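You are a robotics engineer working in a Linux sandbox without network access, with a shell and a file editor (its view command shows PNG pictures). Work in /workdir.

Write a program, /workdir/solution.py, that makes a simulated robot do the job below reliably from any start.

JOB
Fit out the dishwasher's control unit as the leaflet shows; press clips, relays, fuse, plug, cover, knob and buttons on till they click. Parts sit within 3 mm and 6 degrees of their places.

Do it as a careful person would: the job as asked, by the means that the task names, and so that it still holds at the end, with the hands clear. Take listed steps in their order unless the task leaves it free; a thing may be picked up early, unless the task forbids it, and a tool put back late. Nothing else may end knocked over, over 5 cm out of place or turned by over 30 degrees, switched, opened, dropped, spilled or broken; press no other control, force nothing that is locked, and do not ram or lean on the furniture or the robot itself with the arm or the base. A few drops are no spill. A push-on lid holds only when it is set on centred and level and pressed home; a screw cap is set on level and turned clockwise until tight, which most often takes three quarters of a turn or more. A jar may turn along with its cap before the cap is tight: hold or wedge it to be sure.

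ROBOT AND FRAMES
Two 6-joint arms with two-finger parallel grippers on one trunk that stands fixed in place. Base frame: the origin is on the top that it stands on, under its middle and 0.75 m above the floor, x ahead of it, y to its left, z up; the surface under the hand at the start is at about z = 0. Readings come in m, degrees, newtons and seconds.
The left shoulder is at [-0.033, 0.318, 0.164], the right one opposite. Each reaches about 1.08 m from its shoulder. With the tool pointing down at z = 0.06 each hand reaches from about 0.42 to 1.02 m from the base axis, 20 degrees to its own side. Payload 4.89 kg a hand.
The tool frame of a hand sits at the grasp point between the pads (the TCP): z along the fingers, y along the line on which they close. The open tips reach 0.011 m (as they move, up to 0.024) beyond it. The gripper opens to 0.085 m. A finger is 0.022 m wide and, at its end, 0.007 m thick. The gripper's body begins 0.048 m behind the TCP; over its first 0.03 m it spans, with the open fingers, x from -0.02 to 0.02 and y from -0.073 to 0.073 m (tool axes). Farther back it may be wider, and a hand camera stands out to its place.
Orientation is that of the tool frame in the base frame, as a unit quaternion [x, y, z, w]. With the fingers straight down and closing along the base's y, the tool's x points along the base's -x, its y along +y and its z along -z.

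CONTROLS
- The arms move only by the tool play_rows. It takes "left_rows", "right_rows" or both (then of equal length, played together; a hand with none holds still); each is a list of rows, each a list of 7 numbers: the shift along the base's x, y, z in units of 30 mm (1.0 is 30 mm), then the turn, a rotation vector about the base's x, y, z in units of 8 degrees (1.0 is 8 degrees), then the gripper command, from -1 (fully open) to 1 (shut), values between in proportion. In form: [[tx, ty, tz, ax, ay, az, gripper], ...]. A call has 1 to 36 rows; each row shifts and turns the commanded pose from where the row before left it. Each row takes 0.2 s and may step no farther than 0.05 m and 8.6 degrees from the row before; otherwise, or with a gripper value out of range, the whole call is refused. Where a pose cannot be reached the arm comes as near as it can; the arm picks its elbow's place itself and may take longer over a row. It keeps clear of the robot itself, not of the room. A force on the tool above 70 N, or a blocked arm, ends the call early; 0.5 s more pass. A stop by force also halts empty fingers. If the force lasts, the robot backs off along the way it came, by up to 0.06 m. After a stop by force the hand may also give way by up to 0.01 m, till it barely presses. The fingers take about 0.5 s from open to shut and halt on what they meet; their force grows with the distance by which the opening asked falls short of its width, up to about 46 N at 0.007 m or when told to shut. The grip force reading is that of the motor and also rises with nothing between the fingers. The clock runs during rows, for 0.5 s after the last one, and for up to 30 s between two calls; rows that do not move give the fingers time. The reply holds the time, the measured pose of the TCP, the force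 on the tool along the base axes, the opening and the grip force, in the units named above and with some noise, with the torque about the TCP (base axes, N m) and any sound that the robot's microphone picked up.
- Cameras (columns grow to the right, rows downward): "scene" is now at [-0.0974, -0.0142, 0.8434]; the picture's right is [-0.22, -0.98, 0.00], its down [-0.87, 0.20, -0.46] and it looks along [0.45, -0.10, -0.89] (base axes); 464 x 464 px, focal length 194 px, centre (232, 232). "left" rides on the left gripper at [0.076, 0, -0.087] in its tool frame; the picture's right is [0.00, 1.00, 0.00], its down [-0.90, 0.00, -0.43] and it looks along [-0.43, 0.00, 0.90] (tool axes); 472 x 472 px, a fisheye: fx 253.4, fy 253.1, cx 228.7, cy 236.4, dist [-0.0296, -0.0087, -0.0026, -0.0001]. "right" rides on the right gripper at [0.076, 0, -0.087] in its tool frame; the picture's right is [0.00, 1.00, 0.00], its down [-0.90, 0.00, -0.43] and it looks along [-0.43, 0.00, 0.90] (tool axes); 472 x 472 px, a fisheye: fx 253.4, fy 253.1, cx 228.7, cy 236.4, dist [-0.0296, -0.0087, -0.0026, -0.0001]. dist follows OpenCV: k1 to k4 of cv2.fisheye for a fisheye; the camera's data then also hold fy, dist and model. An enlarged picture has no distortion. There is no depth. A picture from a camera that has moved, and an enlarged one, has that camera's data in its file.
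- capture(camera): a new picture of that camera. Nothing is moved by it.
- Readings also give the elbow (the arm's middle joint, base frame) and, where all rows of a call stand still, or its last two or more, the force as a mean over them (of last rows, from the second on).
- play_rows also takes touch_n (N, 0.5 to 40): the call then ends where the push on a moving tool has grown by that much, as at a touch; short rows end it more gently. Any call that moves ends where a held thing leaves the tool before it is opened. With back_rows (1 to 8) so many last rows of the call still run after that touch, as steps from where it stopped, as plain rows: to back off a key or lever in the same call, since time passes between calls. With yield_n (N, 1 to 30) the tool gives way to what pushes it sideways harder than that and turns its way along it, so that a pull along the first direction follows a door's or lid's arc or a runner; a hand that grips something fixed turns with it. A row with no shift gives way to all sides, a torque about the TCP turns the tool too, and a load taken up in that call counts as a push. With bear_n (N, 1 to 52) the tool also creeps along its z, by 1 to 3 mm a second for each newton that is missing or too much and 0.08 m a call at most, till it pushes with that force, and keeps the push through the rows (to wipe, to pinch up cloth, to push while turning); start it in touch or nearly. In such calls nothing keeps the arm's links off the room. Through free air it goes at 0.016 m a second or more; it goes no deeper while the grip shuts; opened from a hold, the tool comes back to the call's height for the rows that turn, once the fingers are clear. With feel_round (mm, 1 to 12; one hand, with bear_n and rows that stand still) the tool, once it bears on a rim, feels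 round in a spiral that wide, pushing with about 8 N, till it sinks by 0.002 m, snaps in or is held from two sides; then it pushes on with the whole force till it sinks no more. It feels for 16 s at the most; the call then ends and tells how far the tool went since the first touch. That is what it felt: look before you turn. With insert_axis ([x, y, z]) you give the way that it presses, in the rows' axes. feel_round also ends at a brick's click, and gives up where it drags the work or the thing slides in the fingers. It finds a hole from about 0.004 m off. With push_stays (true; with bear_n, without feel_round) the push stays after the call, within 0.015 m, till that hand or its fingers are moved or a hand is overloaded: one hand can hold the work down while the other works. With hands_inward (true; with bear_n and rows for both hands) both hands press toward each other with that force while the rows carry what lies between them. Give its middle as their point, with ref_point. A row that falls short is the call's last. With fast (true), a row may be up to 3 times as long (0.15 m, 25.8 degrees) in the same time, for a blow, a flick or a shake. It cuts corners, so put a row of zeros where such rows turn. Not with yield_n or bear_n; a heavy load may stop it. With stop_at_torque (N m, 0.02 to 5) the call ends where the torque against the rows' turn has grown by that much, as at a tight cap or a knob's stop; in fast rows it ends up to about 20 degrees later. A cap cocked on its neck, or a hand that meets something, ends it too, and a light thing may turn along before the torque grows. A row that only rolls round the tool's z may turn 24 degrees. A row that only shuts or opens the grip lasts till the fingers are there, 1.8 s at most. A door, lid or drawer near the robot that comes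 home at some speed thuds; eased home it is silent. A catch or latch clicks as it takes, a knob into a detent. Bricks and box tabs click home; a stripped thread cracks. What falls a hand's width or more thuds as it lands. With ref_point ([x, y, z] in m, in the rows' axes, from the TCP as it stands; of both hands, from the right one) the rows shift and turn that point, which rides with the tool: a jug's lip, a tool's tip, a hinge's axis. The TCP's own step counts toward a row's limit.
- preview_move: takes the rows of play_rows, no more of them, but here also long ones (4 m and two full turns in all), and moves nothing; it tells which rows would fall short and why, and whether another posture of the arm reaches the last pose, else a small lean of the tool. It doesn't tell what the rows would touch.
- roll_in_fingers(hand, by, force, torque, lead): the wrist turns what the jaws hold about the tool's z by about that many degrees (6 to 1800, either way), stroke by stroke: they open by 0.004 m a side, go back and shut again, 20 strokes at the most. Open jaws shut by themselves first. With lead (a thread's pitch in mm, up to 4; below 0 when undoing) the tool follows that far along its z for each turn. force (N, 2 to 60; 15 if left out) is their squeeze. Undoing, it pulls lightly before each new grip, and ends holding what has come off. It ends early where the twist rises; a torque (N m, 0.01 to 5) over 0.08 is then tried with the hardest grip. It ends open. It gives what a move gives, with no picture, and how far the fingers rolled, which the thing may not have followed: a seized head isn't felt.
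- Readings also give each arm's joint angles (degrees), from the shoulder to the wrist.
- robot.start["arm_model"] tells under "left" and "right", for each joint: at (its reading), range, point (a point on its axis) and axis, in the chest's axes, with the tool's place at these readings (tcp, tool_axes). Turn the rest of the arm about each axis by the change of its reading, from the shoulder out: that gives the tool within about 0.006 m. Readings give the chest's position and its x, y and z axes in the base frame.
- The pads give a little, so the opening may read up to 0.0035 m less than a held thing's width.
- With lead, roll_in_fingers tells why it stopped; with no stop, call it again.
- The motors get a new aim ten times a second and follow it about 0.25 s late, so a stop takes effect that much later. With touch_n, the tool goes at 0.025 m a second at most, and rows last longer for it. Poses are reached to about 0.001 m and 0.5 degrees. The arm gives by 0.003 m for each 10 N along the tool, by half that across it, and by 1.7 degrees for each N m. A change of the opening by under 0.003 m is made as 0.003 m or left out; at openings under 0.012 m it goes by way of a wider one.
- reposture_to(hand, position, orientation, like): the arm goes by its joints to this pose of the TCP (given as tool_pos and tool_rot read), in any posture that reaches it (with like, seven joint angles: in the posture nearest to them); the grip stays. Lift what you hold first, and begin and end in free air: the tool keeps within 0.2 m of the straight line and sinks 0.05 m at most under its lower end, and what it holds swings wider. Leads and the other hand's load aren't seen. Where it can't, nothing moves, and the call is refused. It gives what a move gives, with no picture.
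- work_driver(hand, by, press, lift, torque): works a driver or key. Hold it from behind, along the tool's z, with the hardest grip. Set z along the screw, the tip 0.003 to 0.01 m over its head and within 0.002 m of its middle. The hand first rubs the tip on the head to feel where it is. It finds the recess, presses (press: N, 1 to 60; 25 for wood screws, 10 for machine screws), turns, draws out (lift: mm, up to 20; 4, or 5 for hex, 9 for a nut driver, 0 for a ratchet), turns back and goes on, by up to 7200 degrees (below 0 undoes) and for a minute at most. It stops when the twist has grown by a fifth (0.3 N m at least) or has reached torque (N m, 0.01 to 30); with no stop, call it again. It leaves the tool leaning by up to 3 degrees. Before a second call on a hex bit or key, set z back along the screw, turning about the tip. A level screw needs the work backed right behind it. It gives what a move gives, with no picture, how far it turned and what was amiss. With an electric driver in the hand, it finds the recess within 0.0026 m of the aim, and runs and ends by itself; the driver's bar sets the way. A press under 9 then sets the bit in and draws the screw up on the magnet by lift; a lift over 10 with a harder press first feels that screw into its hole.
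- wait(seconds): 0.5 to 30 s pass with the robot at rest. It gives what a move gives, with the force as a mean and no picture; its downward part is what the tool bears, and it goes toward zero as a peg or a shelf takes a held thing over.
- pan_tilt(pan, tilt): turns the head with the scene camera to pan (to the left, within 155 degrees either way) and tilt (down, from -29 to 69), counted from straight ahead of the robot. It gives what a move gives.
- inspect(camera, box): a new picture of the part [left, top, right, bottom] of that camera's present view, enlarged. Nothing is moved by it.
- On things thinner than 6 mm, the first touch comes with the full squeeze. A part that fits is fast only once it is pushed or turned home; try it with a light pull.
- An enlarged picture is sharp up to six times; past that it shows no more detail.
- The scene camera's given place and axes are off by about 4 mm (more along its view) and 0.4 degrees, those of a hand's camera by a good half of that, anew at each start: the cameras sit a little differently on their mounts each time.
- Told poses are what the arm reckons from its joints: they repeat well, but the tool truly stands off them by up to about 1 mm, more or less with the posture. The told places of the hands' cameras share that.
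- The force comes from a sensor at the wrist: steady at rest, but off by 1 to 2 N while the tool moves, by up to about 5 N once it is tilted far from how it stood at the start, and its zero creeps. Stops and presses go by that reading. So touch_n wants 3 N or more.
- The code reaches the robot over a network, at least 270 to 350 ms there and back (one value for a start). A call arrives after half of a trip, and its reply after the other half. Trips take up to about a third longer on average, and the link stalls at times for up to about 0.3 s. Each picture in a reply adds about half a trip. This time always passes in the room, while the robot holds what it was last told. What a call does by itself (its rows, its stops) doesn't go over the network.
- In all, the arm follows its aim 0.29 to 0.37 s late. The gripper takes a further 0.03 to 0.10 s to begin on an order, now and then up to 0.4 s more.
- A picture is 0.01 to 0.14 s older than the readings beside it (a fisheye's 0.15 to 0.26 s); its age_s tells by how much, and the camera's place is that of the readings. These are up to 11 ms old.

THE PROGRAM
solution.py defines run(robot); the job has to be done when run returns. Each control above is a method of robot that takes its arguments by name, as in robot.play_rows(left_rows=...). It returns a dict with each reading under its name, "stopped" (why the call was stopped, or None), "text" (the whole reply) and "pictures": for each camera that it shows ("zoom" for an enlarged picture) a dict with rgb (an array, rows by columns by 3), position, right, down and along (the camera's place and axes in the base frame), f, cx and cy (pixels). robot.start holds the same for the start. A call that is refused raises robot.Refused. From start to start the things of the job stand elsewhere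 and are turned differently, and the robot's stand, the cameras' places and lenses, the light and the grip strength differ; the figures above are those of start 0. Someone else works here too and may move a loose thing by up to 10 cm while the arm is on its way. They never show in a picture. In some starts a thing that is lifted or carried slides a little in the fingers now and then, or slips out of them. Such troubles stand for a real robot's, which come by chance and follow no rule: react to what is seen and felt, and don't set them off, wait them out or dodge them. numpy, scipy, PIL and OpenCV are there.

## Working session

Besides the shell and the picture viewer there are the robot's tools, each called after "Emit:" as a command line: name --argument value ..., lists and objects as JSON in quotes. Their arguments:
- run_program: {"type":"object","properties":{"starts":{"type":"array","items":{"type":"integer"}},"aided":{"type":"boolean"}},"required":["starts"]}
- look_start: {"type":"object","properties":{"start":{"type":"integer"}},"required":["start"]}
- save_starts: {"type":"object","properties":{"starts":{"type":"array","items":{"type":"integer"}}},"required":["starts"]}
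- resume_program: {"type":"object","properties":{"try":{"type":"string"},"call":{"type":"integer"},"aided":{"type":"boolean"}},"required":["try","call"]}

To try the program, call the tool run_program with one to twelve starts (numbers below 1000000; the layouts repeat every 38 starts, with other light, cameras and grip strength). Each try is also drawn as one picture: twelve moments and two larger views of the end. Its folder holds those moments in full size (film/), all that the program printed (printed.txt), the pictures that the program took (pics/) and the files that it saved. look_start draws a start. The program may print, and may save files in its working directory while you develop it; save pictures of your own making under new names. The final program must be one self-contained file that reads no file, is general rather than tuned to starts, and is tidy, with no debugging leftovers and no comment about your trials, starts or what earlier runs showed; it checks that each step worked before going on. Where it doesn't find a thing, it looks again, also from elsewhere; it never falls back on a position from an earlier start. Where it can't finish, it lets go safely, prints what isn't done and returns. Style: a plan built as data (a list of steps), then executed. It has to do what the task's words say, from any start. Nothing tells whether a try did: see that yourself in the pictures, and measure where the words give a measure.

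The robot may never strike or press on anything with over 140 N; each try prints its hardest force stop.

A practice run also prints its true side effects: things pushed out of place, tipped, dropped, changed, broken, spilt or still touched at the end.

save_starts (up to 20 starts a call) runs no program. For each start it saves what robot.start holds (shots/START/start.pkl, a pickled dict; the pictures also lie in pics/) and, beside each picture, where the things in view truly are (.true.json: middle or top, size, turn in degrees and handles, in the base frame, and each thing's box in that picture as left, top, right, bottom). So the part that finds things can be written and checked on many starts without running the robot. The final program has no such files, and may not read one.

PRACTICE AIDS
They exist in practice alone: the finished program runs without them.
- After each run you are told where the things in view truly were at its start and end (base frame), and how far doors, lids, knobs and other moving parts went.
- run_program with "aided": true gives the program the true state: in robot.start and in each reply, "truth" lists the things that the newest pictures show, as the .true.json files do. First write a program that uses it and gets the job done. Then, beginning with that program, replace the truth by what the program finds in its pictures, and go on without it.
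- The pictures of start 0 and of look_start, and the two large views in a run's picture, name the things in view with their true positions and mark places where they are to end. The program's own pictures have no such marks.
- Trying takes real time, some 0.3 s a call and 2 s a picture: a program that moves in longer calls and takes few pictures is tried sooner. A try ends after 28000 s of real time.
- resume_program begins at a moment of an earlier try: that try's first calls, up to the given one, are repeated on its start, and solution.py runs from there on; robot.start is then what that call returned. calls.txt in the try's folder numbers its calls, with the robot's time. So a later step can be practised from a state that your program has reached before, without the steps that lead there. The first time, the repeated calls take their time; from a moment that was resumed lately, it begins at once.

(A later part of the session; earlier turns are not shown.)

```bash
cd /workdir && cat src/a_head.py src/f_arm.py src/g_scene.py src/h_hand.py
```

```text
"""Fits out the dishwasher's control unit, step by step as its leaflet shows.

Lengths are in metres (in millimetres where a part's shape is written down),
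angles in degrees, and poses are 4 x 4 matrices in the robot's base frame.
"""
import functools
import itertools
from collections import Counter
from typing import NamedTuple

import cv2
import numpy as np
from scipy.spatial.transform import Rotation

MM = 0.001


class Trouble(Exception):
    """Something did not go as planned; the step has to be looked at anew."""


class NoWay(Trouble):
    """A hand cannot get to a pose."""


# ---------------------------------------------------------------- geometry

def turn(axis, degrees):
    """The pose that only turns about the axis 'x', 'y' or 'z'."""
    return pose(rot=Rotation.from_euler(axis, degrees, degrees=True).as_matrix())


def pose(at=(0, 0, 0), rot=np.eye(3)):
    result = np.eye(4)
    result[:3, :3], result[:3, 3] = rot, at
    return result


def shift(x=0.0, y=0.0, z=0.0):
    return pose((x, y, z))


def twist(six):
    """The pose of a small shift and rotation vector."""
    return pose(six[:3], Rotation.from_rotvec(six[3:]).as_matrix())


def inv(frame):
    return pose(-frame[:3, :3].T @ frame[:3, 3], frame[:3, :3].T)


def apply(frame, points):
    return np.asarray(points) @ frame[:3, :3].T + frame[:3, 3]


def unit(vectors):
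    return vectors / np.maximum(np.linalg.norm(vectors, axis=-1, keepdims=True), 1e-12)


def between(start, end):
    """The shift and the rotation vector (degrees) that lead from start to end."""
    spin = Rotation.from_matrix(end[:3, :3] @ start[:3, :3].T).as_rotvec(degrees=True)
    return end[:3, 3] - start[:3, 3], spin


def apart(first, second):
    """The distance and the angle between two poses."""
    return tuple(np.linalg.norm(part) for part in between(first, second))


def heading(vector):
    return np.degrees(np.arctan2(vector[1], vector[0]))


def lean(vector):
    """The angle of a unit vector from straight up."""
    return np.degrees(np.arccos(np.clip(vector[2], -1, 1)))


DOWN = turn('y', 180)
X, Y, Z = np.eye(3)


# -------------------------------------------------------------------- arms

WIDEST = 0.085
CAMERA_ON_TOOL = pose([0.076, 0, -0.087], np.array([[0, 1, 0], [-0.9036, 0, -0.4284], [-0.4284, 0, 0.9036]]).T)


class Chain:
    """The joints of one arm."""

    def __init__(self, model, chest):
        self.used = [i for i, axis in enumerate(model['axis']) if any(axis)]
        self.zero = np.array(model['at'])[self.used]
        self.low, self.high = np.array(model['range'])[self.used].T
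        self.points = np.array(model['point'])[self.used] + chest
        self.axes = unit(np.array(model['axis'])[self.used])
        axes = Rotation.from_matrix(np.array(model['tool_axes']).T).as_matrix()
        self.tool = pose(np.array(model['tcp']) + chest, axes)

    def forward(self, joints):
        """The tool's pose, and a point and the axis of each joint."""
        turns = Rotation.from_rotvec(self.axes * (joints - self.zero)[:, None], degrees=True).as_matrix()
        frame, points, axes = np.eye(4), [], []
        for point, axis, rot in zip(self.points, self.axes, turns):
            points.append(apply(frame, point))
            axes.append(frame[:3, :3] @ axis)
            frame = frame @ pose(point - rot @ point, rot)
        return frame @ self.tool, np.array(points), np.array(axes)

    def solve(self, goal, margin=5.0):
        """The joint angles for a tool pose, elbow up, or None if it is out of reach."""
        joints = np.array([heading(goal[:3, 3] - self.points[0]) * self.axes[0, 2], 0, 110, 110, 90, 0])
        tool, _, axes = self.forward(joints)
        joints[5] = axes[5, 2] * (heading(goal[:3, 1]) - heading(tool[:3, 1]))
        for _ in range(25):
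            tool, points, axes = self.forward(joints)
            gap, spin = between(tool, goal)
            if np.linalg.norm(gap) < 1e-4 and np.linalg.norm(spin) < 0.02:
                joints[5] = (joints[5] + 180) % 360 - 180
                inside = np.all(joints > self.low + margin) and np.all(joints < self.high - margin)
                return joints if inside and 20 < joints[4] < 160 else None
            jacobian = np.hstack([np.cross(axes, tool[:3, 3] - points), axes]).T
            step = np.degrees(np.linalg.lstsq(jacobian, np.r_[gap, np.radians(spin)], rcond=1e-4)[0])
            joints = joints + step * min(1, 25 / np.abs(step).max())
        return None


def straight(start, goal, step=0.04, angle=7.0):
    """The poses that lead straight from start to goal, a row's length apart."""
    gap, spin = between(start, goal)
    count = int(max(1, np.ceil(np.linalg.norm(gap) / step), np.ceil(np.linalg.norm(spin) / angle)))
    return [pose(start[:3, 3] + gap * t, Rotation.from_rotvec(spin * t, degrees=True).as_matrix() @ start[:3, :3])
            for t in np.arange(1, count + 1) / count]


class Arm:
    """One arm with its gripper and camera: what it reads, and its plain moves."""

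    def __init__(self, robot, side):
        self.robot, self.side = robot, side
        self.chain = Chain(robot.start['arm_model'][side], np.array(robot.start['chest position']))
        self.lens = robot.start['pictures'][side]
        self.opening, self.clicked = WIDEST, False
        self.note(robot.start)

    def note(self, reply):
        self.reply = reply
        self.tool = pose(reply[self.side + '_tool_pos'], Rotation.from_quat(reply[self.side + '_tool_rot']).as_matrix())
        self.joints = np.array(reply[self.side + '_joint angles'])[self.chain.used]
        self.gap = reply[self.side + '_finger_gap']
        self.force = np.array(reply[self.side + '_force'])
        self.clicked = self.clicked or any(sound in str(reply.get('heard')) for sound in ('snap', 'click'))

    def rows(self, poses):
        steps = [between(a, b) for a, b in zip([self.tool] + poses, poses)]
        grip = float(np.clip(1 - 2 * self.opening / WIDEST, -1, 1))
        return {self.side + '_rows': [[*(gap / 0.03).tolist(), *(spin / 8).tolist(), grip] for gap, spin in steps]}

    def play(self, poses, **options):
        """Moves through the poses; returns why it was stopped, if it was."""
        poses = [step for start, end in zip([self.tool] + poses, poses) for step in straight(start, end, 0.045, 8)]
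        for first in range(0, len(poses), 36):
            self.note(self.robot.play_rows(**self.rows(poses[first:first + 36]), **options))
            if self.reply['stopped']:
                break
        return self.reply['stopped']

    def reaches(self, poses):
        """Whether the robot itself says that it can move through the poses."""
        every = int(np.ceil(len(poses) / 36))
        try:
            return 'every row is in reach' in self.robot.preview_move(**self.rows(poses[::-every][::-1]))
        except self.robot.Refused:
            return False

    def sweep(self, start, goal):
        """The poses from start to goal, turning the way round that the wrist allows."""
        first, last = self.chain.solve(start, margin=-5), self.chain.solve(goal)
        if first is None or last is None:
            return None
        if np.array_equal(start[:3, :3], self.tool[:3, :3]):
            first[5] += 360 * round((self.joints[5] - first[5]) / 360)
        way = np.linspace(0, 1, 2 + int(np.abs(last - first).max() / 30))[1:-1]
        stops = [start] + [pose(start[:3, 3] * (1 - t) + goal[:3, 3] * t,
                                self.chain.forward(first + t * (last - first))[0][:3, :3]) for t in way] + [goal]
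        return [step for a, b in zip(stops, stops[1:]) for step in straight(a, b)]

    def set_opening(self, opening):
        self.opening = opening
        self.play([self.tool] * 3)

    def picture(self, point, radius):
        """An enlarged picture of the ball about a point."""
        local = apply(inv(self.tool @ CAMERA_ON_TOOL), point)
        ball = local + radius * np.vstack([np.eye(3), -np.eye(3)])
        off_axis = np.arctan2(np.hypot(ball[:, 0], ball[:, 1]), ball[:, 2])[:, None]
        bent = off_axis * (1 + self.lens['dist'][0] * off_axis ** 2 + self.lens['dist'][1] * off_axis ** 4)
        pixels = unit(ball[:, :2]) * bent * self.lens['f'] + [self.lens['cx'], self.lens['cy']]
        width = len(self.lens['rgb'])
        size = int(np.clip(np.ptp(pixels, axis=0).max(), width / 6, width * 0.7))
        left, top = np.clip((pixels.min(0) + pixels.max(0) - size) / 2, 0, width - size).astype(int).tolist()
        return self.robot.inspect(camera=self.side, box=[left, top, left + size, top + size])['pictures']['zoom']


# ------------------------------------------------------------------- scene

FAR = 0.04  # wider gaps than this are not told apart


class Thing:
    """A thing and where it is: on the table, in a hand, or fitted to another thing."""

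    def __init__(self, name, shape, frame=None, carrier=None):
        self.name, self.shape = name, shape
        self.carrier, self.local = carrier, frame
        self.examined, self.clicked, self.guesses = False, False, []
        self.rest_height = np.inf  # where it stands level on the board, which is known better than it can be seen

    @property
    def frame(self):
        return self.local if self.carrier is None else self.carrier.frame @ self.local

    @property
    def middle(self):
        return apply(self.frame, self.shape.middle)

    @property
    def held(self):
        return self.carrier.held if isinstance(self.carrier, Thing) else self.carrier is not None

    @property
    def root(self):
        return self.carrier.root if isinstance(self.carrier, Thing) else self

    def ride_on(self, carrier):
        """From now on the thing moves with this hand or thing, or with none."""
        frame, self.carrier = self.frame, carrier
        self.local = frame if carrier is None else inv(carrier.frame) @ frame

    def seen_at(self, frame):
        """Takes a new pose; what the thing is fitted to goes along."""
        if isinstance(self.carrier, Thing):
            self.carrier.seen_at(frame @ inv(self.local))
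        elif self.carrier is not None:
            self.local = inv(self.carrier.frame) @ frame
        elif abs(frame[2, 3] - self.rest_height) < 3 * MM and lean(frame[:3, 2]) < 1.2:
            self.local = shift(z=self.rest_height - frame[2, 3]) @ frame
        else:
            self.local = frame


def room_for(shape, frame, obstacles):
    """How far a shape at this pose is from the obstacles, at least."""
    points, middle, least = apply(frame, shape.probes), apply(frame, shape.middle), FAR
    for thing in obstacles:
        if np.linalg.norm(thing.middle - middle) < thing.shape.radius + shape.radius + least:
            there = thing.frame
            least = thing.shape.distance(apply(inv(there), points), least)
            least = shape.distance(apply(inv(frame) @ there, thing.shape.probes), least)
    return least


def hull_of(things):
    return Hull.joined([thing.shape.hull.placed(thing.frame) for thing in things])


def lattice(xs, ys, step):
    """Rows (x, y, 0) that cover the ranges, and how many there are along x and along y."""
    x, y = np.meshgrid(np.arange(*xs, step), np.arange(*ys, step), indexing='ij')
    return np.c_[x.ravel(), y.ravel(), np.zeros(x.size)], x.shape


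class Scene:
    """The things on the table, as far as they are known."""

    def __init__(self, shapes):
        self.things = {name: Thing(name, shape) for name, shape in shapes.items()}
        self.board = self.things['board']
        self.things['housing'].rest_height = HOUSING_ON_BOARD[2, 3]
        self.table = Thing('table', Shape([Solid(rect(2000, 2000), -50, 0, plain=True)], 8), np.eye(4))
        self.fixtures = []
        beyond_ends = [Solid(rect(300, 500, side * 535, 50), 0, 65, plain=True) for side in (-1, 1)]
        self.clutter = Thing('clutter', Shape(beyond_ends, 8), np.eye(4), self.board)

    def __getitem__(self, name):
        return self.things[name]

    def add_arm_foot(self, point):
        self.fixtures.append(Thing('arm', Shape([Solid(circle(190), 0, 230, plain=True)], 8), shift(*point[:2])))

    def standing(self, but=()):
        """All that is known to stand on the table."""
        known = [thing for thing in self.things.values() if thing.local is not None and not thing.held]
        return [thing for thing in known + self.fixtures if thing not in but]

    def obstacles(self, but=(), wary=True):
        """What a hand can run into; if wary, also whatever may lie beyond the board's ends."""
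        wary = wary and self.board.local is not None
        return self.standing(but) + [self.table] + ([self.clutter] if wary else [])

    def free_spots(self, but, count=14):
        """Points on the board or the table with most level room about them."""
        step = 5 * MM
        points, size = lattice((-0.385, 0.385), (-0.21, 0.17), step)
        points = apply(self.board.frame, points)
        kept = Thing('place', self['housing'].shape, HOUSING_ON_BOARD, self.board)
        points[:, 2] = hull_of(self.standing(but) + [kept]).heights(points)
        taken = np.float32(points[:, 2] > self.board.frame[2, 3] + 10 * MM).reshape(size)
        on_board = (points[:, 2] > 4 * MM).reshape(size)

        def away_from(mask):
            return cv2.distanceTransform(np.pad(np.uint8(mask == 0), 1), cv2.DIST_L2, 5)[1:-1, 1:-1] * step

        room = np.minimum(away_from(taken), 2 * np.where(on_board, away_from(~on_board), away_from(on_board))).ravel()
        cramped = points[:, 0] < 0.2
        for arm in self.fixtures:
            cramped |= np.linalg.norm((points - arm.middle)[:, :2], axis=1) < 0.32
        room[cramped] = np.minimum(room[cramped] * 0.7, 0.035)
        spots = []
        for i in np.argsort(-room):
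            if len(spots) < count and room[i] > 0.03 and all(np.linalg.norm(points[i] - s) > 0.04 for s in spots):
                spots.append(points[i])
        return spots


# ------------------------------------------------------------------- hands

HOVER = 0.05
LEEWAY = 0.022  # kept free about a hand and its load on their way
WRIST_RADIUS = 0.07


class Hand(Arm):
    """An arm that knows the scene: it finds its way, takes pictures, grips and lets go."""

    def __init__(self, robot, side, scene):
        super().__init__(robot, side)
        self.scene, self.camera = scene, Camera()
        self.partner, self.load, self.taken_at, self.width, self.weight = None, None, None, 0.0, 0.0
        self.foot = self.chain.points[0] * [1, 1, 0]
        self.rest = shift(0.40, self.foot[1] * 1.45, 0.32) @ DOWN
        scene.add_arm_foot(self.foot)

    @property
    def frame(self):
        return self.tool

    def reluctance(self, point):
        """Lower for the hand that is better placed to work at a point."""
        resting = apart(self.tool, self.rest)[0] < 0.01
        return np.linalg.norm(point - self.foot) + (0.12 if resting else 0)

    def room(self, tool, opening, obstacles, margin=0):
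        """How far the hand is from the obstacles at this pose; negative if it cannot be there."""
        joints = self.chain.solve(tool, margin)
        if joints is None:
            return -1.0
        wrist, reach = self.chain.forward(joints)[1][3:5], WRIST_RADIUS + FAR
        clear = min(thing.shape.distance(apply(inv(thing.frame), wrist), reach)
                    for thing in obstacles if thing not in self.scene.fixtures)
        return min(clear - WRIST_RADIUS, room_for(hand_shape(opening), tool, obstacles))

    def room_on_way(self, tool, obstacles=None):
        """The room about the hand as it is now, with its load."""
        obstacles = obstacles or self.scene.obstacles()
        if self.load is None:
            return self.room(tool, max(self.opening, self.gap), obstacles)
        return min(self.room(tool, self.gap, obstacles), room_for(self.load.shape, tool @ self.load.local, obstacles))

    def routes(self, goal):
        """Clear ways to a pose: up, across and down, the lowest first."""
        obstacles = self.scene.obstacles()

        def clear(poses, room):
            return all(self.room_on_way(step, obstacles) > room for step in poses)

        ends = [self.room_on_way(end, obstacles) for end in (self.tool, goal)]
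        first, last = (min(0.7 * LEEWAY, 0.7 * room, room) - 2 * MM for room in ends)
        for height in min(self.tool[2, 3], goal[2, 3]) + np.array([0, 0.03, 0.06, 0.1, 0.15, 0.22, 0.3]):
            start, end = (shift(z=max(0.0, height - frame[2, 3])) @ frame for frame in (self.tool, goal))
            up, down = straight(self.tool, start), straight(end, goal)
            for outward in (0.0, 0.1):
                across = self.sweep(start, end)
                if across:
                    bow = np.sin(np.linspace(0, np.pi, len(across) + 1)[1:]) * min(outward, 0.008 * len(across))
                    across = [shift(x=x) @ step for x, step in zip(bow, across)]
                    if clear(across[:-1], LEEWAY) and clear(up, first) and clear(down, last):
                        yield up + across + down

    def make_way(self):
        """Sends the other hand to its rest."""
        other = self.partner
        if apart(other.tool, other.rest)[0] > 0.01:
            other.go(other.rest)

    def travel(self, goal):
        self.make_way()
        self.go(goal)

    def go(self, goal):
        way = next((way for way in itertools.islice(self.routes(goal), 6) if self.reaches(way)), None)
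        if way is None:
            raise NoWay(f'the {self.side} hand finds no way')
        self.move(way + [goal] * 2)

    def move(self, poses, **options):
        """Moves through poses where nothing should be met."""
        stopped = self.play(poses, **options)
        self.check_load()
        if stopped:
            raise Trouble(f'the {self.side} hand was stopped: {stopped}')

    def slide(self, goal):
        self.move(straight(self.tool, goal, 0.02) + [goal] * 2)

    def rise(self):
        self.slide(shift(z=HOVER) @ self.tool)

    def lower(self, goal, beyond=0.0, force=5.0):
        """Lines up with a pose and comes down to it slowly, till a touch; returns how far short of it it is."""
        lined_up, end = shift(z=min(0.03, (self.tool[2, 3] - goal[2, 3]) * 0.7)) @ goal, shift(z=-beyond) @ goal
        self.play(straight(self.tool, lined_up, 4 * MM, 2) + straight(lined_up, end, 4 * MM), touch_n=float(force))
        self.check_load()
        return self.tool[2, 3] - goal[2, 3]

    def bear(self, force):
        """Pushes along the fingers and gives way sideways, so that nothing jams."""
        self.play([self.tool] * 5, bear_n=force, yield_n=2)

    def press(self):
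        """Presses harder and harder till it clicks, then eases off."""
        for force in (15, 22, 29, 36, 44, 52, 52):
            if not self.clicked:
                self.bear(force)
        self.bear(2)

    def check_load(self):
        if self.load is not None and self.gap < 0.5 * self.width:
            lost, self.load = self.load, None
            lost.ride_on(None)
            below = hull_of(self.scene.standing(but=[lost])).heights(lost.middle[None])[0]
            lost.seen_at(shift(z=below - apply(lost.frame, lost.shape.corners)[:, 2].min()) @ lost.frame)
            lost.examined = False
            raise Trouble(f'the {lost.name} slipped out')

    def take(self, thing, grip):
        """Shuts the fingers on a thing, which they centre between them, and lifts it."""
        unloaded = self.force
        self.set_opening(0.0)
        if not -4.5 * MM < self.gap - grip.width < 2.5 * MM:
            self.set_opening(max(self.gap, grip.width) + 8 * MM)
            raise Trouble(f'the fingers did not get hold of the {thing.name}')
        off = apply(inv(self.tool) @ thing.frame, grip.pose[:3, 3])
        thing.carrier, thing.local = self, shift(off[0], 0, off[2]) @ inv(grip.pose)
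        self.load, self.taken_at, self.width = thing, self.tool, grip.width
        self.rise()
        self.weight = max(0.0, unloaded[2] - self.force[2])

    def let_go(self, opening):
        self.load.ride_on(None)
        self.load.examined, self.load = False, None
        self.set_opening(opening)
        self.rise()

    def view(self, point, radius, of_load=False):
        """A picture of the ball about a point."""
        hulls = [hand_shape(max(self.gap, 0)).hull.placed(self.tool)]
        if self.load is not None and not of_load:
            hulls.append(hull_of(thing for thing in self.scene.things.values() if thing.root is self.load))
        return View(self.picture(point, radius), self.camera, Hull.joined(hulls))
```

```bash
cd /workdir && cat src/d_vision.py src/e_search.py; cat dev/harness.py; cat solution.py
```

```text
# ------------------------------------------------------------------ vision

def told_pose(picture):
    axes = np.array([picture['right'], picture['down'], picture['along']]).T
    return pose(picture['position'], Rotation.from_matrix(axes).as_matrix())


class Camera:
    """What is known of a hand's camera: how it sits on its mount, and how it renders colours."""

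    def __init__(self):
        self.mount_error, self.grey, self.hue_shift = np.eye(4), np.full(3, 100.0), 0.0

    def hsv(self, rgb):
        hsv = cv2.cvtColor(np.float32(rgb / self.grey), cv2.COLOR_RGB2HSV)
        hsv[..., 0] = (hsv[..., 0] + self.hue_shift + 30) % 360 - 30
        return hsv

    def balance(self, views):
        """Takes the grey table and the wooden board in the views as colour references."""
        pixels = np.vstack([view.rgb[::4, ::4].reshape(-1, 3) for view in views])
        dull = (np.ptp(pixels, axis=1) < 0.3 * pixels.max(1)) & (pixels.mean(1) > 40)
        self.grey, self.hue_shift = np.median(pixels[dull], axis=0), 0.0
        hue, saturation, value = self.hsv(pixels[None])[0].T
        self.hue_shift = 31 - np.median(hue[(np.abs(hue - 31) < 15) & (saturation > 0.3) & (value > 0.8)])


class View:
    """An enlarged (undistorted) picture, with its camera and the hull of the hand that took it."""

    def __init__(self, picture, camera, hand):
        self.rgb = np.asarray(picture['rgb'], np.float32)
        self.camera, self.hand, self.screen = camera, hand, hand
        self.told = told_pose(picture)
        self.focal = float(picture['f'])
        self.centre = np.array([picture['cx'], picture['cy']]) - 0.5
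        self.tone = cv2.GaussianBlur(np.sqrt(self.rgb + 12) * 16, (0, 0), 0.8)

    def signs(self):
        """Per pixel: how well it fits each colour, then the doubled direction of an edge through it."""
        hsv = self.camera.hsv(cv2.GaussianBlur(self.rgb, (0, 0), 1.0))
        softness = np.float32([3, 0.12, 0.3])
        colours = [np.clip(np.minimum(hsv - low, high - hsv) / softness + 0.5, 0, 1).prod(2)
                   for low, high in np.float32(list(COLOURS.values())).transpose(0, 2, 1)]
        dx, dy = (cv2.Sobel(self.tone, -1, *order, scale=1 / 8) for order in ((1, 0), (0, 1)))
        doubled = np.dstack([(dy * dy - dx * dx).sum(2), -2 * (dx * dy).sum(2)])
        strength = np.clip((np.sqrt(np.linalg.norm(doubled, axis=2)) - 1.8) / 4, 0, 1)
        thin = cv2.Canny(np.int16(dx * 100), np.int16(dy * 100), 100, 120, L2gradient=True) > 0
        return np.dstack(colours + [unit(doubled) * (strength * thin)[..., None]])

    def past(self, hull):
        """Tells the view what else is in the way, beside the hand."""
        self.screen = Hull.joined([self.hand, hull])
        return self

    @property
    def pose(self):
        return self.told @ self.camera.mount_error

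    @property
    def eye(self):
        return self.pose[:3, 3]

    def project(self, points):
        local = apply(inv(self.pose), points)
        return local[..., :2] / np.maximum(local[..., 2:], 1e-3) * self.focal + self.centre

    def shows(self, points, border=4):
        pixels = self.project(points)
        inside = ((pixels > border) & (pixels < np.array(self.rgb.shape[1::-1]) - 1 - border)).all(-1)
        inside[inside] = ~self.screen.hides(points[inside], self.eye, skin=-1.0 * MM)
        return inside

    def pixel_size(self, points):
        return (points - self.eye) @ self.pose[:3, 2] / self.focal

    def edge_normals(self, points, ways):
        along = unit(self.project(points + ways * MM) - self.project(points))
        return np.c_[-along[:, 1], along[:, 0]]

    def find_edges(self, points, ways, reach):
        """For each model edge point: the pixel of the best image edge near it, its normal and its strength."""
        pixels, normals = self.project(points), self.edge_normals(points, ways)
        span = max(reach / np.median(self.pixel_size(points)), 2.0)
        steps = np.arange(-np.ceil(span) - 1.5, np.ceil(span) + 1.6, 0.5)
        profile = 0
        for aside in (-1.5, 0, 1.5):
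            grid = (pixels + aside * normals[:, ::-1] * [1, -1])[:, None] + normals[:, None] * steps[:, None]
            profile += cv2.remap(self.tone, *np.float32(grid).transpose(2, 0, 1), cv2.INTER_LINEAR,
                                 borderMode=cv2.BORDER_REPLICATE) / 3
        slope, steps = np.linalg.norm(profile[:, 2:] - profile[:, :-2], axis=2), steps[1:-1]
        peaks = np.where((slope[:, 1:-1] >= slope[:, :-2]) & (slope[:, 1:-1] > slope[:, 2:]), slope[:, 1:-1], 0)
        best = np.argmax(np.sqrt(peaks) * np.exp(-0.5 * (steps[1:-1] / span) ** 2), axis=1)
        rows = np.arange(len(points))
        before, peak, after = (slope[rows, best + k] for k in range(3))
        offset = steps[best + 1] + 0.25 * np.clip((after - before) / np.maximum(2 * peak - before - after, 1e-6), -1, 1)
        return pixels + normals * offset[:, None], normals, np.clip((peaks[rows, best] - 2.0) / 5.0, 0, 1)


def match_edges(shape, frame, view, reach):
    """The model's visible edge points, paired with the edges that the view shows near them."""
    seen, points = shape.edges_facing(apply(inv(frame), view.eye))
    seen[seen] = view.shows(apply(frame, points[seen]))
    if seen.sum() < 6:
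        return None
    world = apply(frame, points[seen])
    found, normals, strength = view.find_edges(world, shape.edges[seen, 3:6] @ frame[:3, :3].T, reach)
    return points[seen], found, normals * view.pixel_size(world)[:, None], strength


def refine(shape, frame, views, reaches=(3, 2, 1.2, 0.8, 0.6), stiff=(0, 0, 0, 0, 0, 0), axes=np.eye(3),
           calibrate=False):
    """Fits a pose to the edges in the views; returns it with the share of edges that agree.

    stiff holds the shifts along, and the turns about, the axes to the first guess
    (1 is nearly fixed). With calibrate, the mount error of the views' camera is
    fitted too. Each view may also lie a little aside, since an arm knows its place only so well.
    """
    pivot, start = pose(apply(frame, shape.middle), axes), frame
    scale = np.r_[[MM] * 3, [MM / shape.radius] * 3, [MM] * 3, [MM / 0.2] * 3, [MM] * 2 * len(views)]
    prior = np.r_[np.array(stiff) * 40 + 0.05, [0.3] * 6, [4.0] * 2 * len(views)]
    free = np.flatnonzero([True] * 6 + [calibrate] * 6 + [len(views) > 1] * 2 * len(views))
    mounts, state, agree = [view.camera.mount_error for view in views], np.zeros(len(prior)), 0.0

    def unpack(values):
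        """The thing's pose as each view's camera, where it is told to be, sees it."""
        values = values * scale
        placed = pivot @ twist(values[:6]) @ inv(pivot) @ start
        cameras = [view.told @ mount @ twist(values[6:12]) @ shift(*aside)
                   for view, mount, aside in zip(views, mounts, values[12:].reshape(-1, 2))]
        return placed, [view.pose @ inv(camera) @ placed for view, camera in zip(views, cameras)]

    def misfit(values):
        return np.concatenate([((view.project(apply(seen, match[0])) - match[1]) * match[2]).sum(1)
                               for view, seen, match in zip(views, unpack(values)[1], matches) if match]) / MM

    for reach in reaches:
        matches = [match_edges(shape, seen, view, reach * MM) for view, seen in zip(views, unpack(state)[1])]
        if not any(matches):
            return start, 0.0
        strength = np.concatenate([match[3] for match in matches if match])
        error = misfit(state)
        jacobian = np.array([misfit(state + 0.01 * step) - error for step in np.eye(len(state))[free]]).T / 0.01
        change = np.zeros(len(free))
        for _ in range(5):
            weight = strength / (1 + ((error + jacobian @ change) / (0.4 * reach)) ** 2) ** 2
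            normal = jacobian.T @ (jacobian * weight[:, None]) + np.diag(prior[free] ** 2)
            change = -np.linalg.solve(normal, jacobian.T @ (error * weight) + (prior ** 2 * state)[free])
        state[free] += change
        agree = np.mean(strength * np.exp(-0.5 * ((error + jacobian @ change) / max(0.4, 0.5 * reach)) ** 2))
    if calibrate:
        views[0].camera.mount_error = mounts[0] @ twist((state * scale)[6:12])
    return unpack(state)[0], agree / shape.clarity


# ------------------------------------------------------------------ search

class Evidence:
    """A view's signs, blurred, without the places that other things account for."""

    def __init__(self, view, blur, others):
        self.view, self.scale = view, 0.5 ** np.clip(np.floor(np.log2(blur / 1.2)), 0, 3)
        maps = cv2.resize(view.signs, None, fx=self.scale, fy=self.scale, interpolation=cv2.INTER_AREA)
        self.open = np.ones(maps.shape[:2], np.float32)
        for corners in others:
            pixels = (view.project(corners) + 0.5) * self.scale - 0.5
            if np.all(view.pixel_size(corners) > 0) and np.abs(pixels).max() < 1e4:
                cv2.fillConvexPoly(self.open, cv2.convexHull(np.int32(pixels * 16)), 0, shift=4)
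        maps = cv2.GaussianBlur(maps * self.open[..., None], (0, 0), blur * self.scale)
        edges = maps[..., -2:] * np.sqrt(2 * np.pi) * blur
        maps[..., -2:] = edges / np.maximum(np.linalg.norm(edges, axis=2, keepdims=True), 1)
        self.maps = np.pad(np.dstack([maps, np.ones_like(self.open)]), ((1, 1), (1, 1), (0, 0)))

    def cells(self, x, y):
        """The maps' rows and columns for the sight lines (x, y, 1) of the camera."""
        gain, (left, top) = self.view.focal * self.scale, (self.view.centre + 0.5) * self.scale + 1
        return (np.clip(y * gain + float(top), 0, self.maps.shape[0] - 1).astype(int),
                np.clip(x * gain + float(left), 0, self.maps.shape[1] - 1).astype(int))

    def tally(self, clues, frames):
        """For each pose: the edges' sum and count, and the colours' sum and count."""
        edges, faces = clues
        local = np.float32(inv(self.view.pose) @ frames)
        rot, at = local[:, :3, :3], local[:, :3, 3:]
        eyes = -(at * rot).sum(1)

        def sight_lines(points):
            x, y, z = (rot @ points.T + at).transpose(1, 0, 2)
            return x / np.maximum(z, 0.01), y / np.maximum(z, 0.01)

        def facing(points, normals):
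            return eyes @ normals.T - (points * normals).sum(1)

        x, y = sight_lines(edges[:, :3])
        way = rot @ edges[:, 3:6].T
        dx, dy = way[:, 0] - x * way[:, 2], way[:, 1] - y * way[:, 2]
        a, b = facing(edges[:, :3], edges[:, 6:9]), facing(edges[:, :3], edges[:, 9:12])
        cosine, sine, inside = self.maps[..., -3:][self.cells(x, y)].transpose(2, 0, 1)
        weight = np.where(edges[:, 12] > 0, a * b < 0, np.maximum(a, b) > 0) * inside
        length = dx * dx + dy * dy
        along = (cosine * (dx * dx - dy * dy) + sine * 2 * dx * dy) / (length + 0.05)
        cells = self.cells(*sight_lines(faces[:, :3]))
        share = np.maximum(facing(faces[:, :3], faces[:, 3:6]), 0) / np.linalg.norm(eyes, axis=1, keepdims=True)
        share *= self.maps[..., -1][cells]
        fits = self.maps[(*cells, faces[:, 7].astype(int))]
        return np.array([(along * weight).sum(1), weight.sum(1), (fits * share).sum(1), share.sum(1)])


def rate(shape, frames, views, tolerance, others=()):
    """How well each of many poses fits the views' edges and colours, give or take the tolerance."""
    clues = shape.clues(100 if len(frames) > 20000 else 400)
    middles = frames[:, :3, :3] @ shape.middle + frames[:, :3, 3]
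    sums = np.zeros((4, len(frames)))
    for view in views:
        size = np.maximum(view.pixel_size(middles), 1e-6)
        off_centre = np.abs(view.project(middles) - len(view.rgb) / 2).max(1)
        near = np.flatnonzero(off_centre < len(view.rgb) / 2 + 0.5 * shape.radius / size)
        if len(near):
            evidence = Evidence(view, max(tolerance / np.median(size[near]), 0.7), others)
            for batch in np.array_split(near, len(near) // 400 + 1):
                sums[:, batch] += evidence.tally(clues, frames[batch])
    return sums[0] / (sums[1] + 0.15 * len(clues[0])) + 0.5 * sums[2] / (sums[3] + 0.1 * len(clues[1]))


def best_apart(shape, frames, scores, count, distance, angle):
    """The best poses that are unlike each other."""
    chosen = []
    for frame in frames[np.argsort(-scores)[:count * 60]]:
        if len(chosen) < count and not any(shape.alike(frame, other, distance, angle) for other in chosen):
            chosen.append(frame)
    return np.array(chosen)


def scatter(shape, frames, count, stray, sway):
    """So many random poses about each of the frames; stray and sway go by the base's axes."""
    random = np.random.default_rng(len(frames) + count)
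    frames = np.repeat(frames, count, axis=0)
    amount = np.tile(np.linspace(0, 1.3, count), len(frames) // count)[:, None]
    middles = frames[:, :3, :3] @ shape.middle + frames[:, :3, 3] + random.normal(size=(len(frames), 3)) * stray * amount
    spins = Rotation.from_rotvec(random.normal(size=(len(frames), 3)) * sway * amount)
    return frames_of(shape, spins.as_matrix() @ frames[:, :3, :3], middles)


def frames_of(shape, rots, middles):
    """The poses that have these turns and put the shape's middle at these points."""
    frames = np.tile(np.eye(4), (len(middles), 1, 1))
    frames[:, :3, :3], frames[:, :3, 3] = rots, middles - rots @ shape.middle
    return frames


def spread(shape, turns, middles):
    """The poses that have any of the turns and put the shape's middle at any of the points."""
    return np.vstack([frames_of(shape, frame[None, :3, :3], np.asarray(middles)) for frame in turns])


def judge(shape, frame, views):
    """The share of the shape's visible faces that show their colour; less if most of it is hidden."""
    fits, facing = [], 1
    for view in views:
        faces = shape.faces[shape.faces_facing(apply(inv(frame), view.eye))]
        facing += len(faces)
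        faces = faces[view.shows(apply(frame, faces[:, :3]))]
        column, row = np.rint(view.project(apply(frame, faces[:, :3]))).astype(int).T
        fits += view.signs[row, column, faces[:, 7].astype(int)].tolist()
    return sum(fits) / max(len(fits), 0.6 * facing)


def search(shape, frames, views, tolerances, others=(), rise=1.0, keep=16):
    """Narrows many guesses down to a few poses that fit the views, the best first.

    rise tells how freely the poses may leave their height and level on the way.
    """
    for tolerance in np.array(tolerances) * MM:
        sway = min(tolerance / shape.radius * 1.3, 0.25)
        for again in (True, False):
            scores = rate(shape, frames, views, tolerance, others)
            frames = best_apart(shape, frames, scores, keep, 3 * tolerance, max(12, np.degrees(2 * sway)))
            if again or tolerance > tolerances[-1] * MM:
                frames = scatter(shape, frames, 60, np.array([1, 1, rise]) * tolerance * 0.7,
                                 np.array([rise, rise, 1]) * sway * 0.7)
    return frames


def resting_turns(shape, step):
    """The ways in which a small part can stand or lie, at headings so many degrees apart."""
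    headings = [turn('z', angle) for angle in range(0, 360, step)]
    ends, sides = [np.eye(4), turn('x', 180)], [turn('x', 90)]
    if shape.is_round:
        return ends + [heading @ side for heading in headings for side in sides]
    return ([heading @ end for heading in headings[:len(headings) // 2] for end in ends]
            + [heading @ side for heading in headings for side in sides + [turn('y', 90)]])


def identify(shape, guess, views):
    """The pose of a small part that lies near a guess in any way, how well it fits, and by how much it leads."""
    steps = np.arange(-16, 17, 4) * MM
    around = np.array(list(itertools.product(steps, steps, steps[2:-2])))
    rough = spread(shape, resting_turns(shape, 20), apply(guess, shape.middle) + around)
    rough = rough[np.argsort(-rate(shape, rough, views, 2.5 * MM))[:200]]
    middle = np.median([apply(frame, shape.middle) for frame in rough[:6]], axis=0)
    turns = resting_turns(shape, 15) + [pose(rot=rot) for rot in Rotation.random(300, random_state=0).as_matrix()]
    nudges = np.array(list(itertools.product((-2 * MM, 0, 2 * MM), repeat=3)))
    frames = search(shape, np.vstack([rough, spread(shape, turns, middle + nudges)]), views, (1.6, 1.0), keep=16)
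    fits = []

    def best_with(starts):
        for start in starts:
            frame, agree = refine(shape, start, views, (2, 1.6, 1.2, 0.8, 0.6, 0.5))
            fits.append((agree * min(1.0, 0.25 + 2 * judge(shape, frame, views)), frame))
        return max(fits, key=lambda fit: fit[0])

    quality, best = best_with([*frames[:6], guess])
    if quality < 0.85:
        turns = resting_turns(shape, 20) if shape.is_round else [best @ frame for frame in resting_turns(shape, 90)]
        quality, best = best_with(spread(shape, turns, [apply(best, shape.middle)]))
    quality, best = best_with(spread(shape, [best @ turn('x', 180)], [apply(best, shape.middle)]))
    rival = max((fit[0] for fit in fits if not shape.alike(best, fit[1], 4 * MM, 30)), default=0.0)
    return best, quality, quality - rival


def face_up(shape, up):
    """The direction nearest to this one, in a part's frame, that points up when the part rests on level ground."""
    if shape.is_round:
        return np.sign(up[2]) * Z if abs(up[2]) > 0.7 else unit(up * [1, 1, 0])
    return np.sign(up) * np.eye(3)[np.argmax(np.abs(up))]


def at_rest(shape, frame, views, ground):
    """The nearest pose in which a part rests on a face, on the ground, unless the views speak against it."""
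    up, middle = frame[2, :3], apply(frame, shape.middle)[None]
    face = face_up(shape, up)
    rot = Rotation.align_vectors([Z], [frame[:3, :3] @ face])[0].as_matrix() @ frame[:3, :3]
    level = frames_of(shape, rot[None], middle)[0]
    gap = apply(level, shape.corners)[:, 2].min() - ground.heights(middle)[0]
    touches = abs(gap) < 3.2 * MM
    level, agree = refine(shape, shift(z=-gap * touches) @ level, views, (1.6, 1.2, 0.8, 0.6), (0, 0, touches, 1, 1, 0))
    return level if up @ face > 0.98 and agree > refine(shape, frame, views, (1.2, 0.8, 0.6))[1] - 0.07 else frame
"""dev only: logging proxy, truth comparison, checkpoints"""
import sys,pickle,time,os,resource
sys.path.insert(0,'/workdir/dev')
import core
from core import *
np.set_printoptions(suppress=True,linewidth=200,precision=2)
class Proxy:
    def __init__(s,robot):
        s._r=robot; s.start=robot.start; s.Refused=robot.Refused; s.n=0; s.f=open('trace.txt','w',buffering=1); s.truth={}; s.last=robot.start; s._tr(robot.start)
    def _tr(s,r):
        if isinstance(r,dict) and r.get('truth'): s.truth=r['truth']
    def __getattr__(s,name):
        fn=getattr(s._r,name)
        def call(**k):
            s.n+=1
            try: r=fn(**k)
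            except s.Refused as e:
                s.f.write(f'{s.n} {name} REFUSED {e}\n'); raise
            s._tr(r)
            if name=='preview_move':
                if 'every row is in reach' not in r: s.f.write(f"{s.n} preview {list(k)[0][0]} {r['text'][:230]!r}\n")
            elif name=='inspect': s.f.write(f"{s.n} inspect {k}\n")
            else:
                d='left' if 'left_rows' in k or k.get('hand')=='left' else 'right'
                o={a:b for a,b in k.items() if 'rows' not in a}
                new={a:b for a,b in r.items() if a not in s.start and 'joints allow' not in a and 'mean force' not in a and a not in('pictures','truth')}
                s.f.write(f"{s.n} t{r['clock']} {d[0]} n{len(k.get(d+'_rows',[]))} {o or ''} p{np.round(np.array(r[d+'_tool_pos'])*1000,1).tolist()} f{r[d+'_force']} g{r[d+'_finger_gap']*1000:.1f} {r['stopped'] or ''} {new or ''}\n")
                s.last=r
            return r
        return call
def say(px,*a):
    m=' '.join(str(x) for x in a); px.f.write('# '+m+'\n')
KEY={'housing':'housing','card':'card','cover':'cover','board':'board','leaflet':'leaflet','first clip':'clip','second clip':'clip','first blue relay':'blue relay','second blue relay':'blue relay'}
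def err(px,t,frame=None):
    f=t.frame if frame is None else frame; m=apply(f,t.shape.middle)
    c=[x for x in px.truth or [] if KEY.get(t.name,t.name) in x['name'] and 'centre' in x]
    if not c: return ''
    x=min(c,key=lambda x:np.linalg.norm(m-x['centre']))
    return 'err%s lean%.0f/%s yaw%.0f/%s'%(np.round((m-x['centre'])*1000,1).tolist(),lean(f[:3,2]),x.get('tilt'),heading(f[:3,0]),x.get('yaw'))
def save(F,name):
    st={'things':{n:(getattr(t.carrier,'name',getattr(t.carrier,'side',None)),t.local,t.examined) for n,t in F.scene.things.items()},
        'hands':[(h.camera.__dict__,h.chain,{k:v for k,v in h.lens.items()},h.opening) for h in F.hands]}
    pickle.dump(st,open(name,'wb'))
def restore(px,name,k=0):
    st=pickle.load(open(name,'rb')); s0=pickle.load(open(f'/workdir/shots/{k}/start.pkl','rb'))
    px.start=dict(px.start,arm_model=s0['arm_model'],pictures=s0['pictures'])
    F=Fitter(px)
    for h,(c,ch,lens,op) in zip(F.hands,st['hands']): h.camera.__dict__.update(c); h.chain=ch; h.lens=lens; h.opening=op
    for n,(c,l,e) in st['things'].items():
        t=F.scene[n]; t.carrier=F.scene[c] if c else None; t.local=l; t.examined=e
    return F
def instrument(px):
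    def wrap(cls,name,after):
        fn=getattr(cls,name)
        def w(*a,**k):
            t=time.process_time(); r=fn(*a,**k); after(r,time.process_time()-t,*a,**k); return r
        setattr(cls,name,w)
    last={}
    def r_after(r,dt,shape,*a,**k): last['ag']=r[1]; last['nv']=len(a[1])
    def i_after(r,dt,*a,**k): last['id']=r[1:]
    wrap(core,'refine',r_after); wrap(core,'identify',i_after)
    cnt=[0]; vl=open('views.pkl','wb',buffering=0)
    def v_after(r,dt,h,*a,**k):
        r.idx=cnt[0]; cnt[0]+=1; r.truth=px.truth; r.tool=h.tool
    wrap(Hand,'view',v_after)
    def note(kind,name,prior,views,res):
        pickle.dump(dict(kind=kind,name=name,prior=prior,n=px.n,res=res,truth=px.truth,views=[(v.idx,dict(v.camera.__dict__),v.hand.planes,v.screen.planes,v.tool) for v in views]),vl)
    rf,idf=core.refine,core.identify; depth=[0]
    def nm(shape): return [k for k,s in px.shapes.items() if s is shape][0]
    def refine2(shape,frame,views,*a,**k):
        r=rf(shape,frame,views,*a,**k)
        if not depth[0] and len(views)<7: note('refine',nm(shape),frame,views,r)
        return r
    def identify2(shape,m,views):
        depth[0]+=1; r=idf(shape,m,views); depth[0]-=1; note('identify',nm(shape),m,views,r); return r
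    core.refine,core.identify=refine2,identify2
    def keep(r,dt): px.shapes=r
    wrap(core,'all_shapes',keep)
    wrap(Finder,'examine',lambda r,dt,s,t:say(px,'examine',t.name,last['nv'] if r else 'FAILED',np.round(last['id'] if t.shape.tumbles else last['ag'],2),err(px,t)))
    wrap(Finder,'confirm',lambda r,dt,s,t,v,*a,**k:say(px,'  confirm',t.name,round(last['ag'],2),err(px,t)))
    fl=Finder.follow_load
    def follow(hand,view):
        b=hand.load.frame; depth[0]+=1; fl(hand,view); depth[0]-=1; a=hand.load.frame; note('load',nm(hand.load.shape),b,[view],(a,0)); m=hand.load.shape.middle
        say(px,'  grip',np.round((apply(a,m)-apply(b,m))@hand.tool[:3,:3]*1e3,1),np.round(between(b,a)[1]@hand.tool[:3,:3],1),err(px,hand.load))
    Finder.follow_load=staticmethod(follow)
    wrap(Hand,'lower',lambda r,dt,s,*a,**k:say(px,'  short %.1f'%(r*1e3)))
    pr=Hand.press
    def press(h):
        a=h.tool; n=px.n; pr(h); g,sp=between(a,h.tool)
        say(px,'  pressed',h.clicked,'grip' if h.load else 'poke','calls',px.n-n,'moved',(g*1e3).round(1),'turned',(sp@a[:3,:3]).round(1))
    Hand.press=press
    wrap(Finder,'calibrate',lambda r,dt,s,h:say(px,'calib',h.side,round(last['ag'],2),h.camera.mount_error[:3,3]*1000,between(np.eye(4),h.camera.mount_error)[1]))
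    def mv(r,dt,s,t,*a):
        if r is None: say(px,'  no move',t.name,'%.1fs'%dt) if dt>.05 else None; return
        say(px,'  move',r.hand.side[0],t.name,'w%.0f o%.0f lean %.0f>%.0f up%.0f to'%(r.grip.width*1e3,r.opening*1e3,lean(-(t.frame@r.grip.pose)[:3,2]),lean(-(r.target@r.grip.pose)[:3,2]),lean(r.target[:3,2])),(r.target[:3,3]*1000).round(),'%.1fs'%dt)
    wrap(Planner,'direct',mv); wrap(Planner,'staging',mv)

def main(robot,state=None,first=0,last=99):
    px=Proxy(robot); instrument(px)
    core.print=lambda *a:(print(px.n,*a),say(px,'TROUBLE',*a))
    if state: F=restore(px,state)
    else:
        F=Fitter(px); F.finder.begin(); save(F,'s0.pkl'); say(px,'SAVED s0')
    for i,st in list(enumerate(PLAN))[first:last]:
        ok=F.carry_out(st); save(F,f's{i+1}.pkl'); say(px,'STEP',st.part,ok,f'saved s{i+1}',time.strftime('%H:%M:%S'),'cpu%.0f'%time.process_time())
        if not ok: break
    F.withdraw(); print('END',st.part,ok,'cpu%.0f'%time.process_time(),'rss',resource.getrusage(0).ru_maxrss//1000)
    return F

def start_no(): return int(os.getcwd().rsplit('start',1)[1])
def inject_drops(names,seed,spread=0.035):
    """practice only: lets the named parts fall once over the unit"""
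    rng=np.random.default_rng(seed); todo=set(names); bo=Fitter.bring_over
    def bring_over(F,hand,target):
        bo(F,hand,target); t=hand.load
        if t.name in todo and np.linalg.norm(target[:2,3]-F.scene['housing'].middle[:2])<0.12 and target[2,3]>0.02:
            todo.discard(t.name); d=rng.uniform(-1,1,2)*spread
            hand.go(shift(*d,0.012)@hand.tool); core.print('INJECT drop',t.name,(d*1e3).round())
            hand.set_opening(hand.width+0.012); hand.set_opening(0.0); hand.check_load()
    Fitter.bring_over=bring_over
def turned_targets(angles):
    tg=Fitter.targets
    Fitter.targets=lambda F,st:[(f@turn('z',angles.get(st.part,0)),c) for f,c in tg(F,st)]
import sys; sys.path.insert(0,'/workdir/dev')
from harness import *
DROPS={68:['first clip','first blue relay','fuse','knob'],69:['second clip','second blue relay','plug','green button'],71:['card','orange relay','red button'],
       72:['first blue relay','orange relay','cover'],74:['card','fuse','plug','cover'],75:['second clip','second blue relay','knob','red button'],77:['first clip','orange relay','plug','green button']}
def run(robot):
    k=start_no(); core.ATTEMPTS=5
    if k in DROPS: inject_drops(DROPS[k],k)
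    if k==76: turned_targets({'knob':97,'plug':180,'green button':45})
    main(robot,last=2 if k==57 else 99)
```

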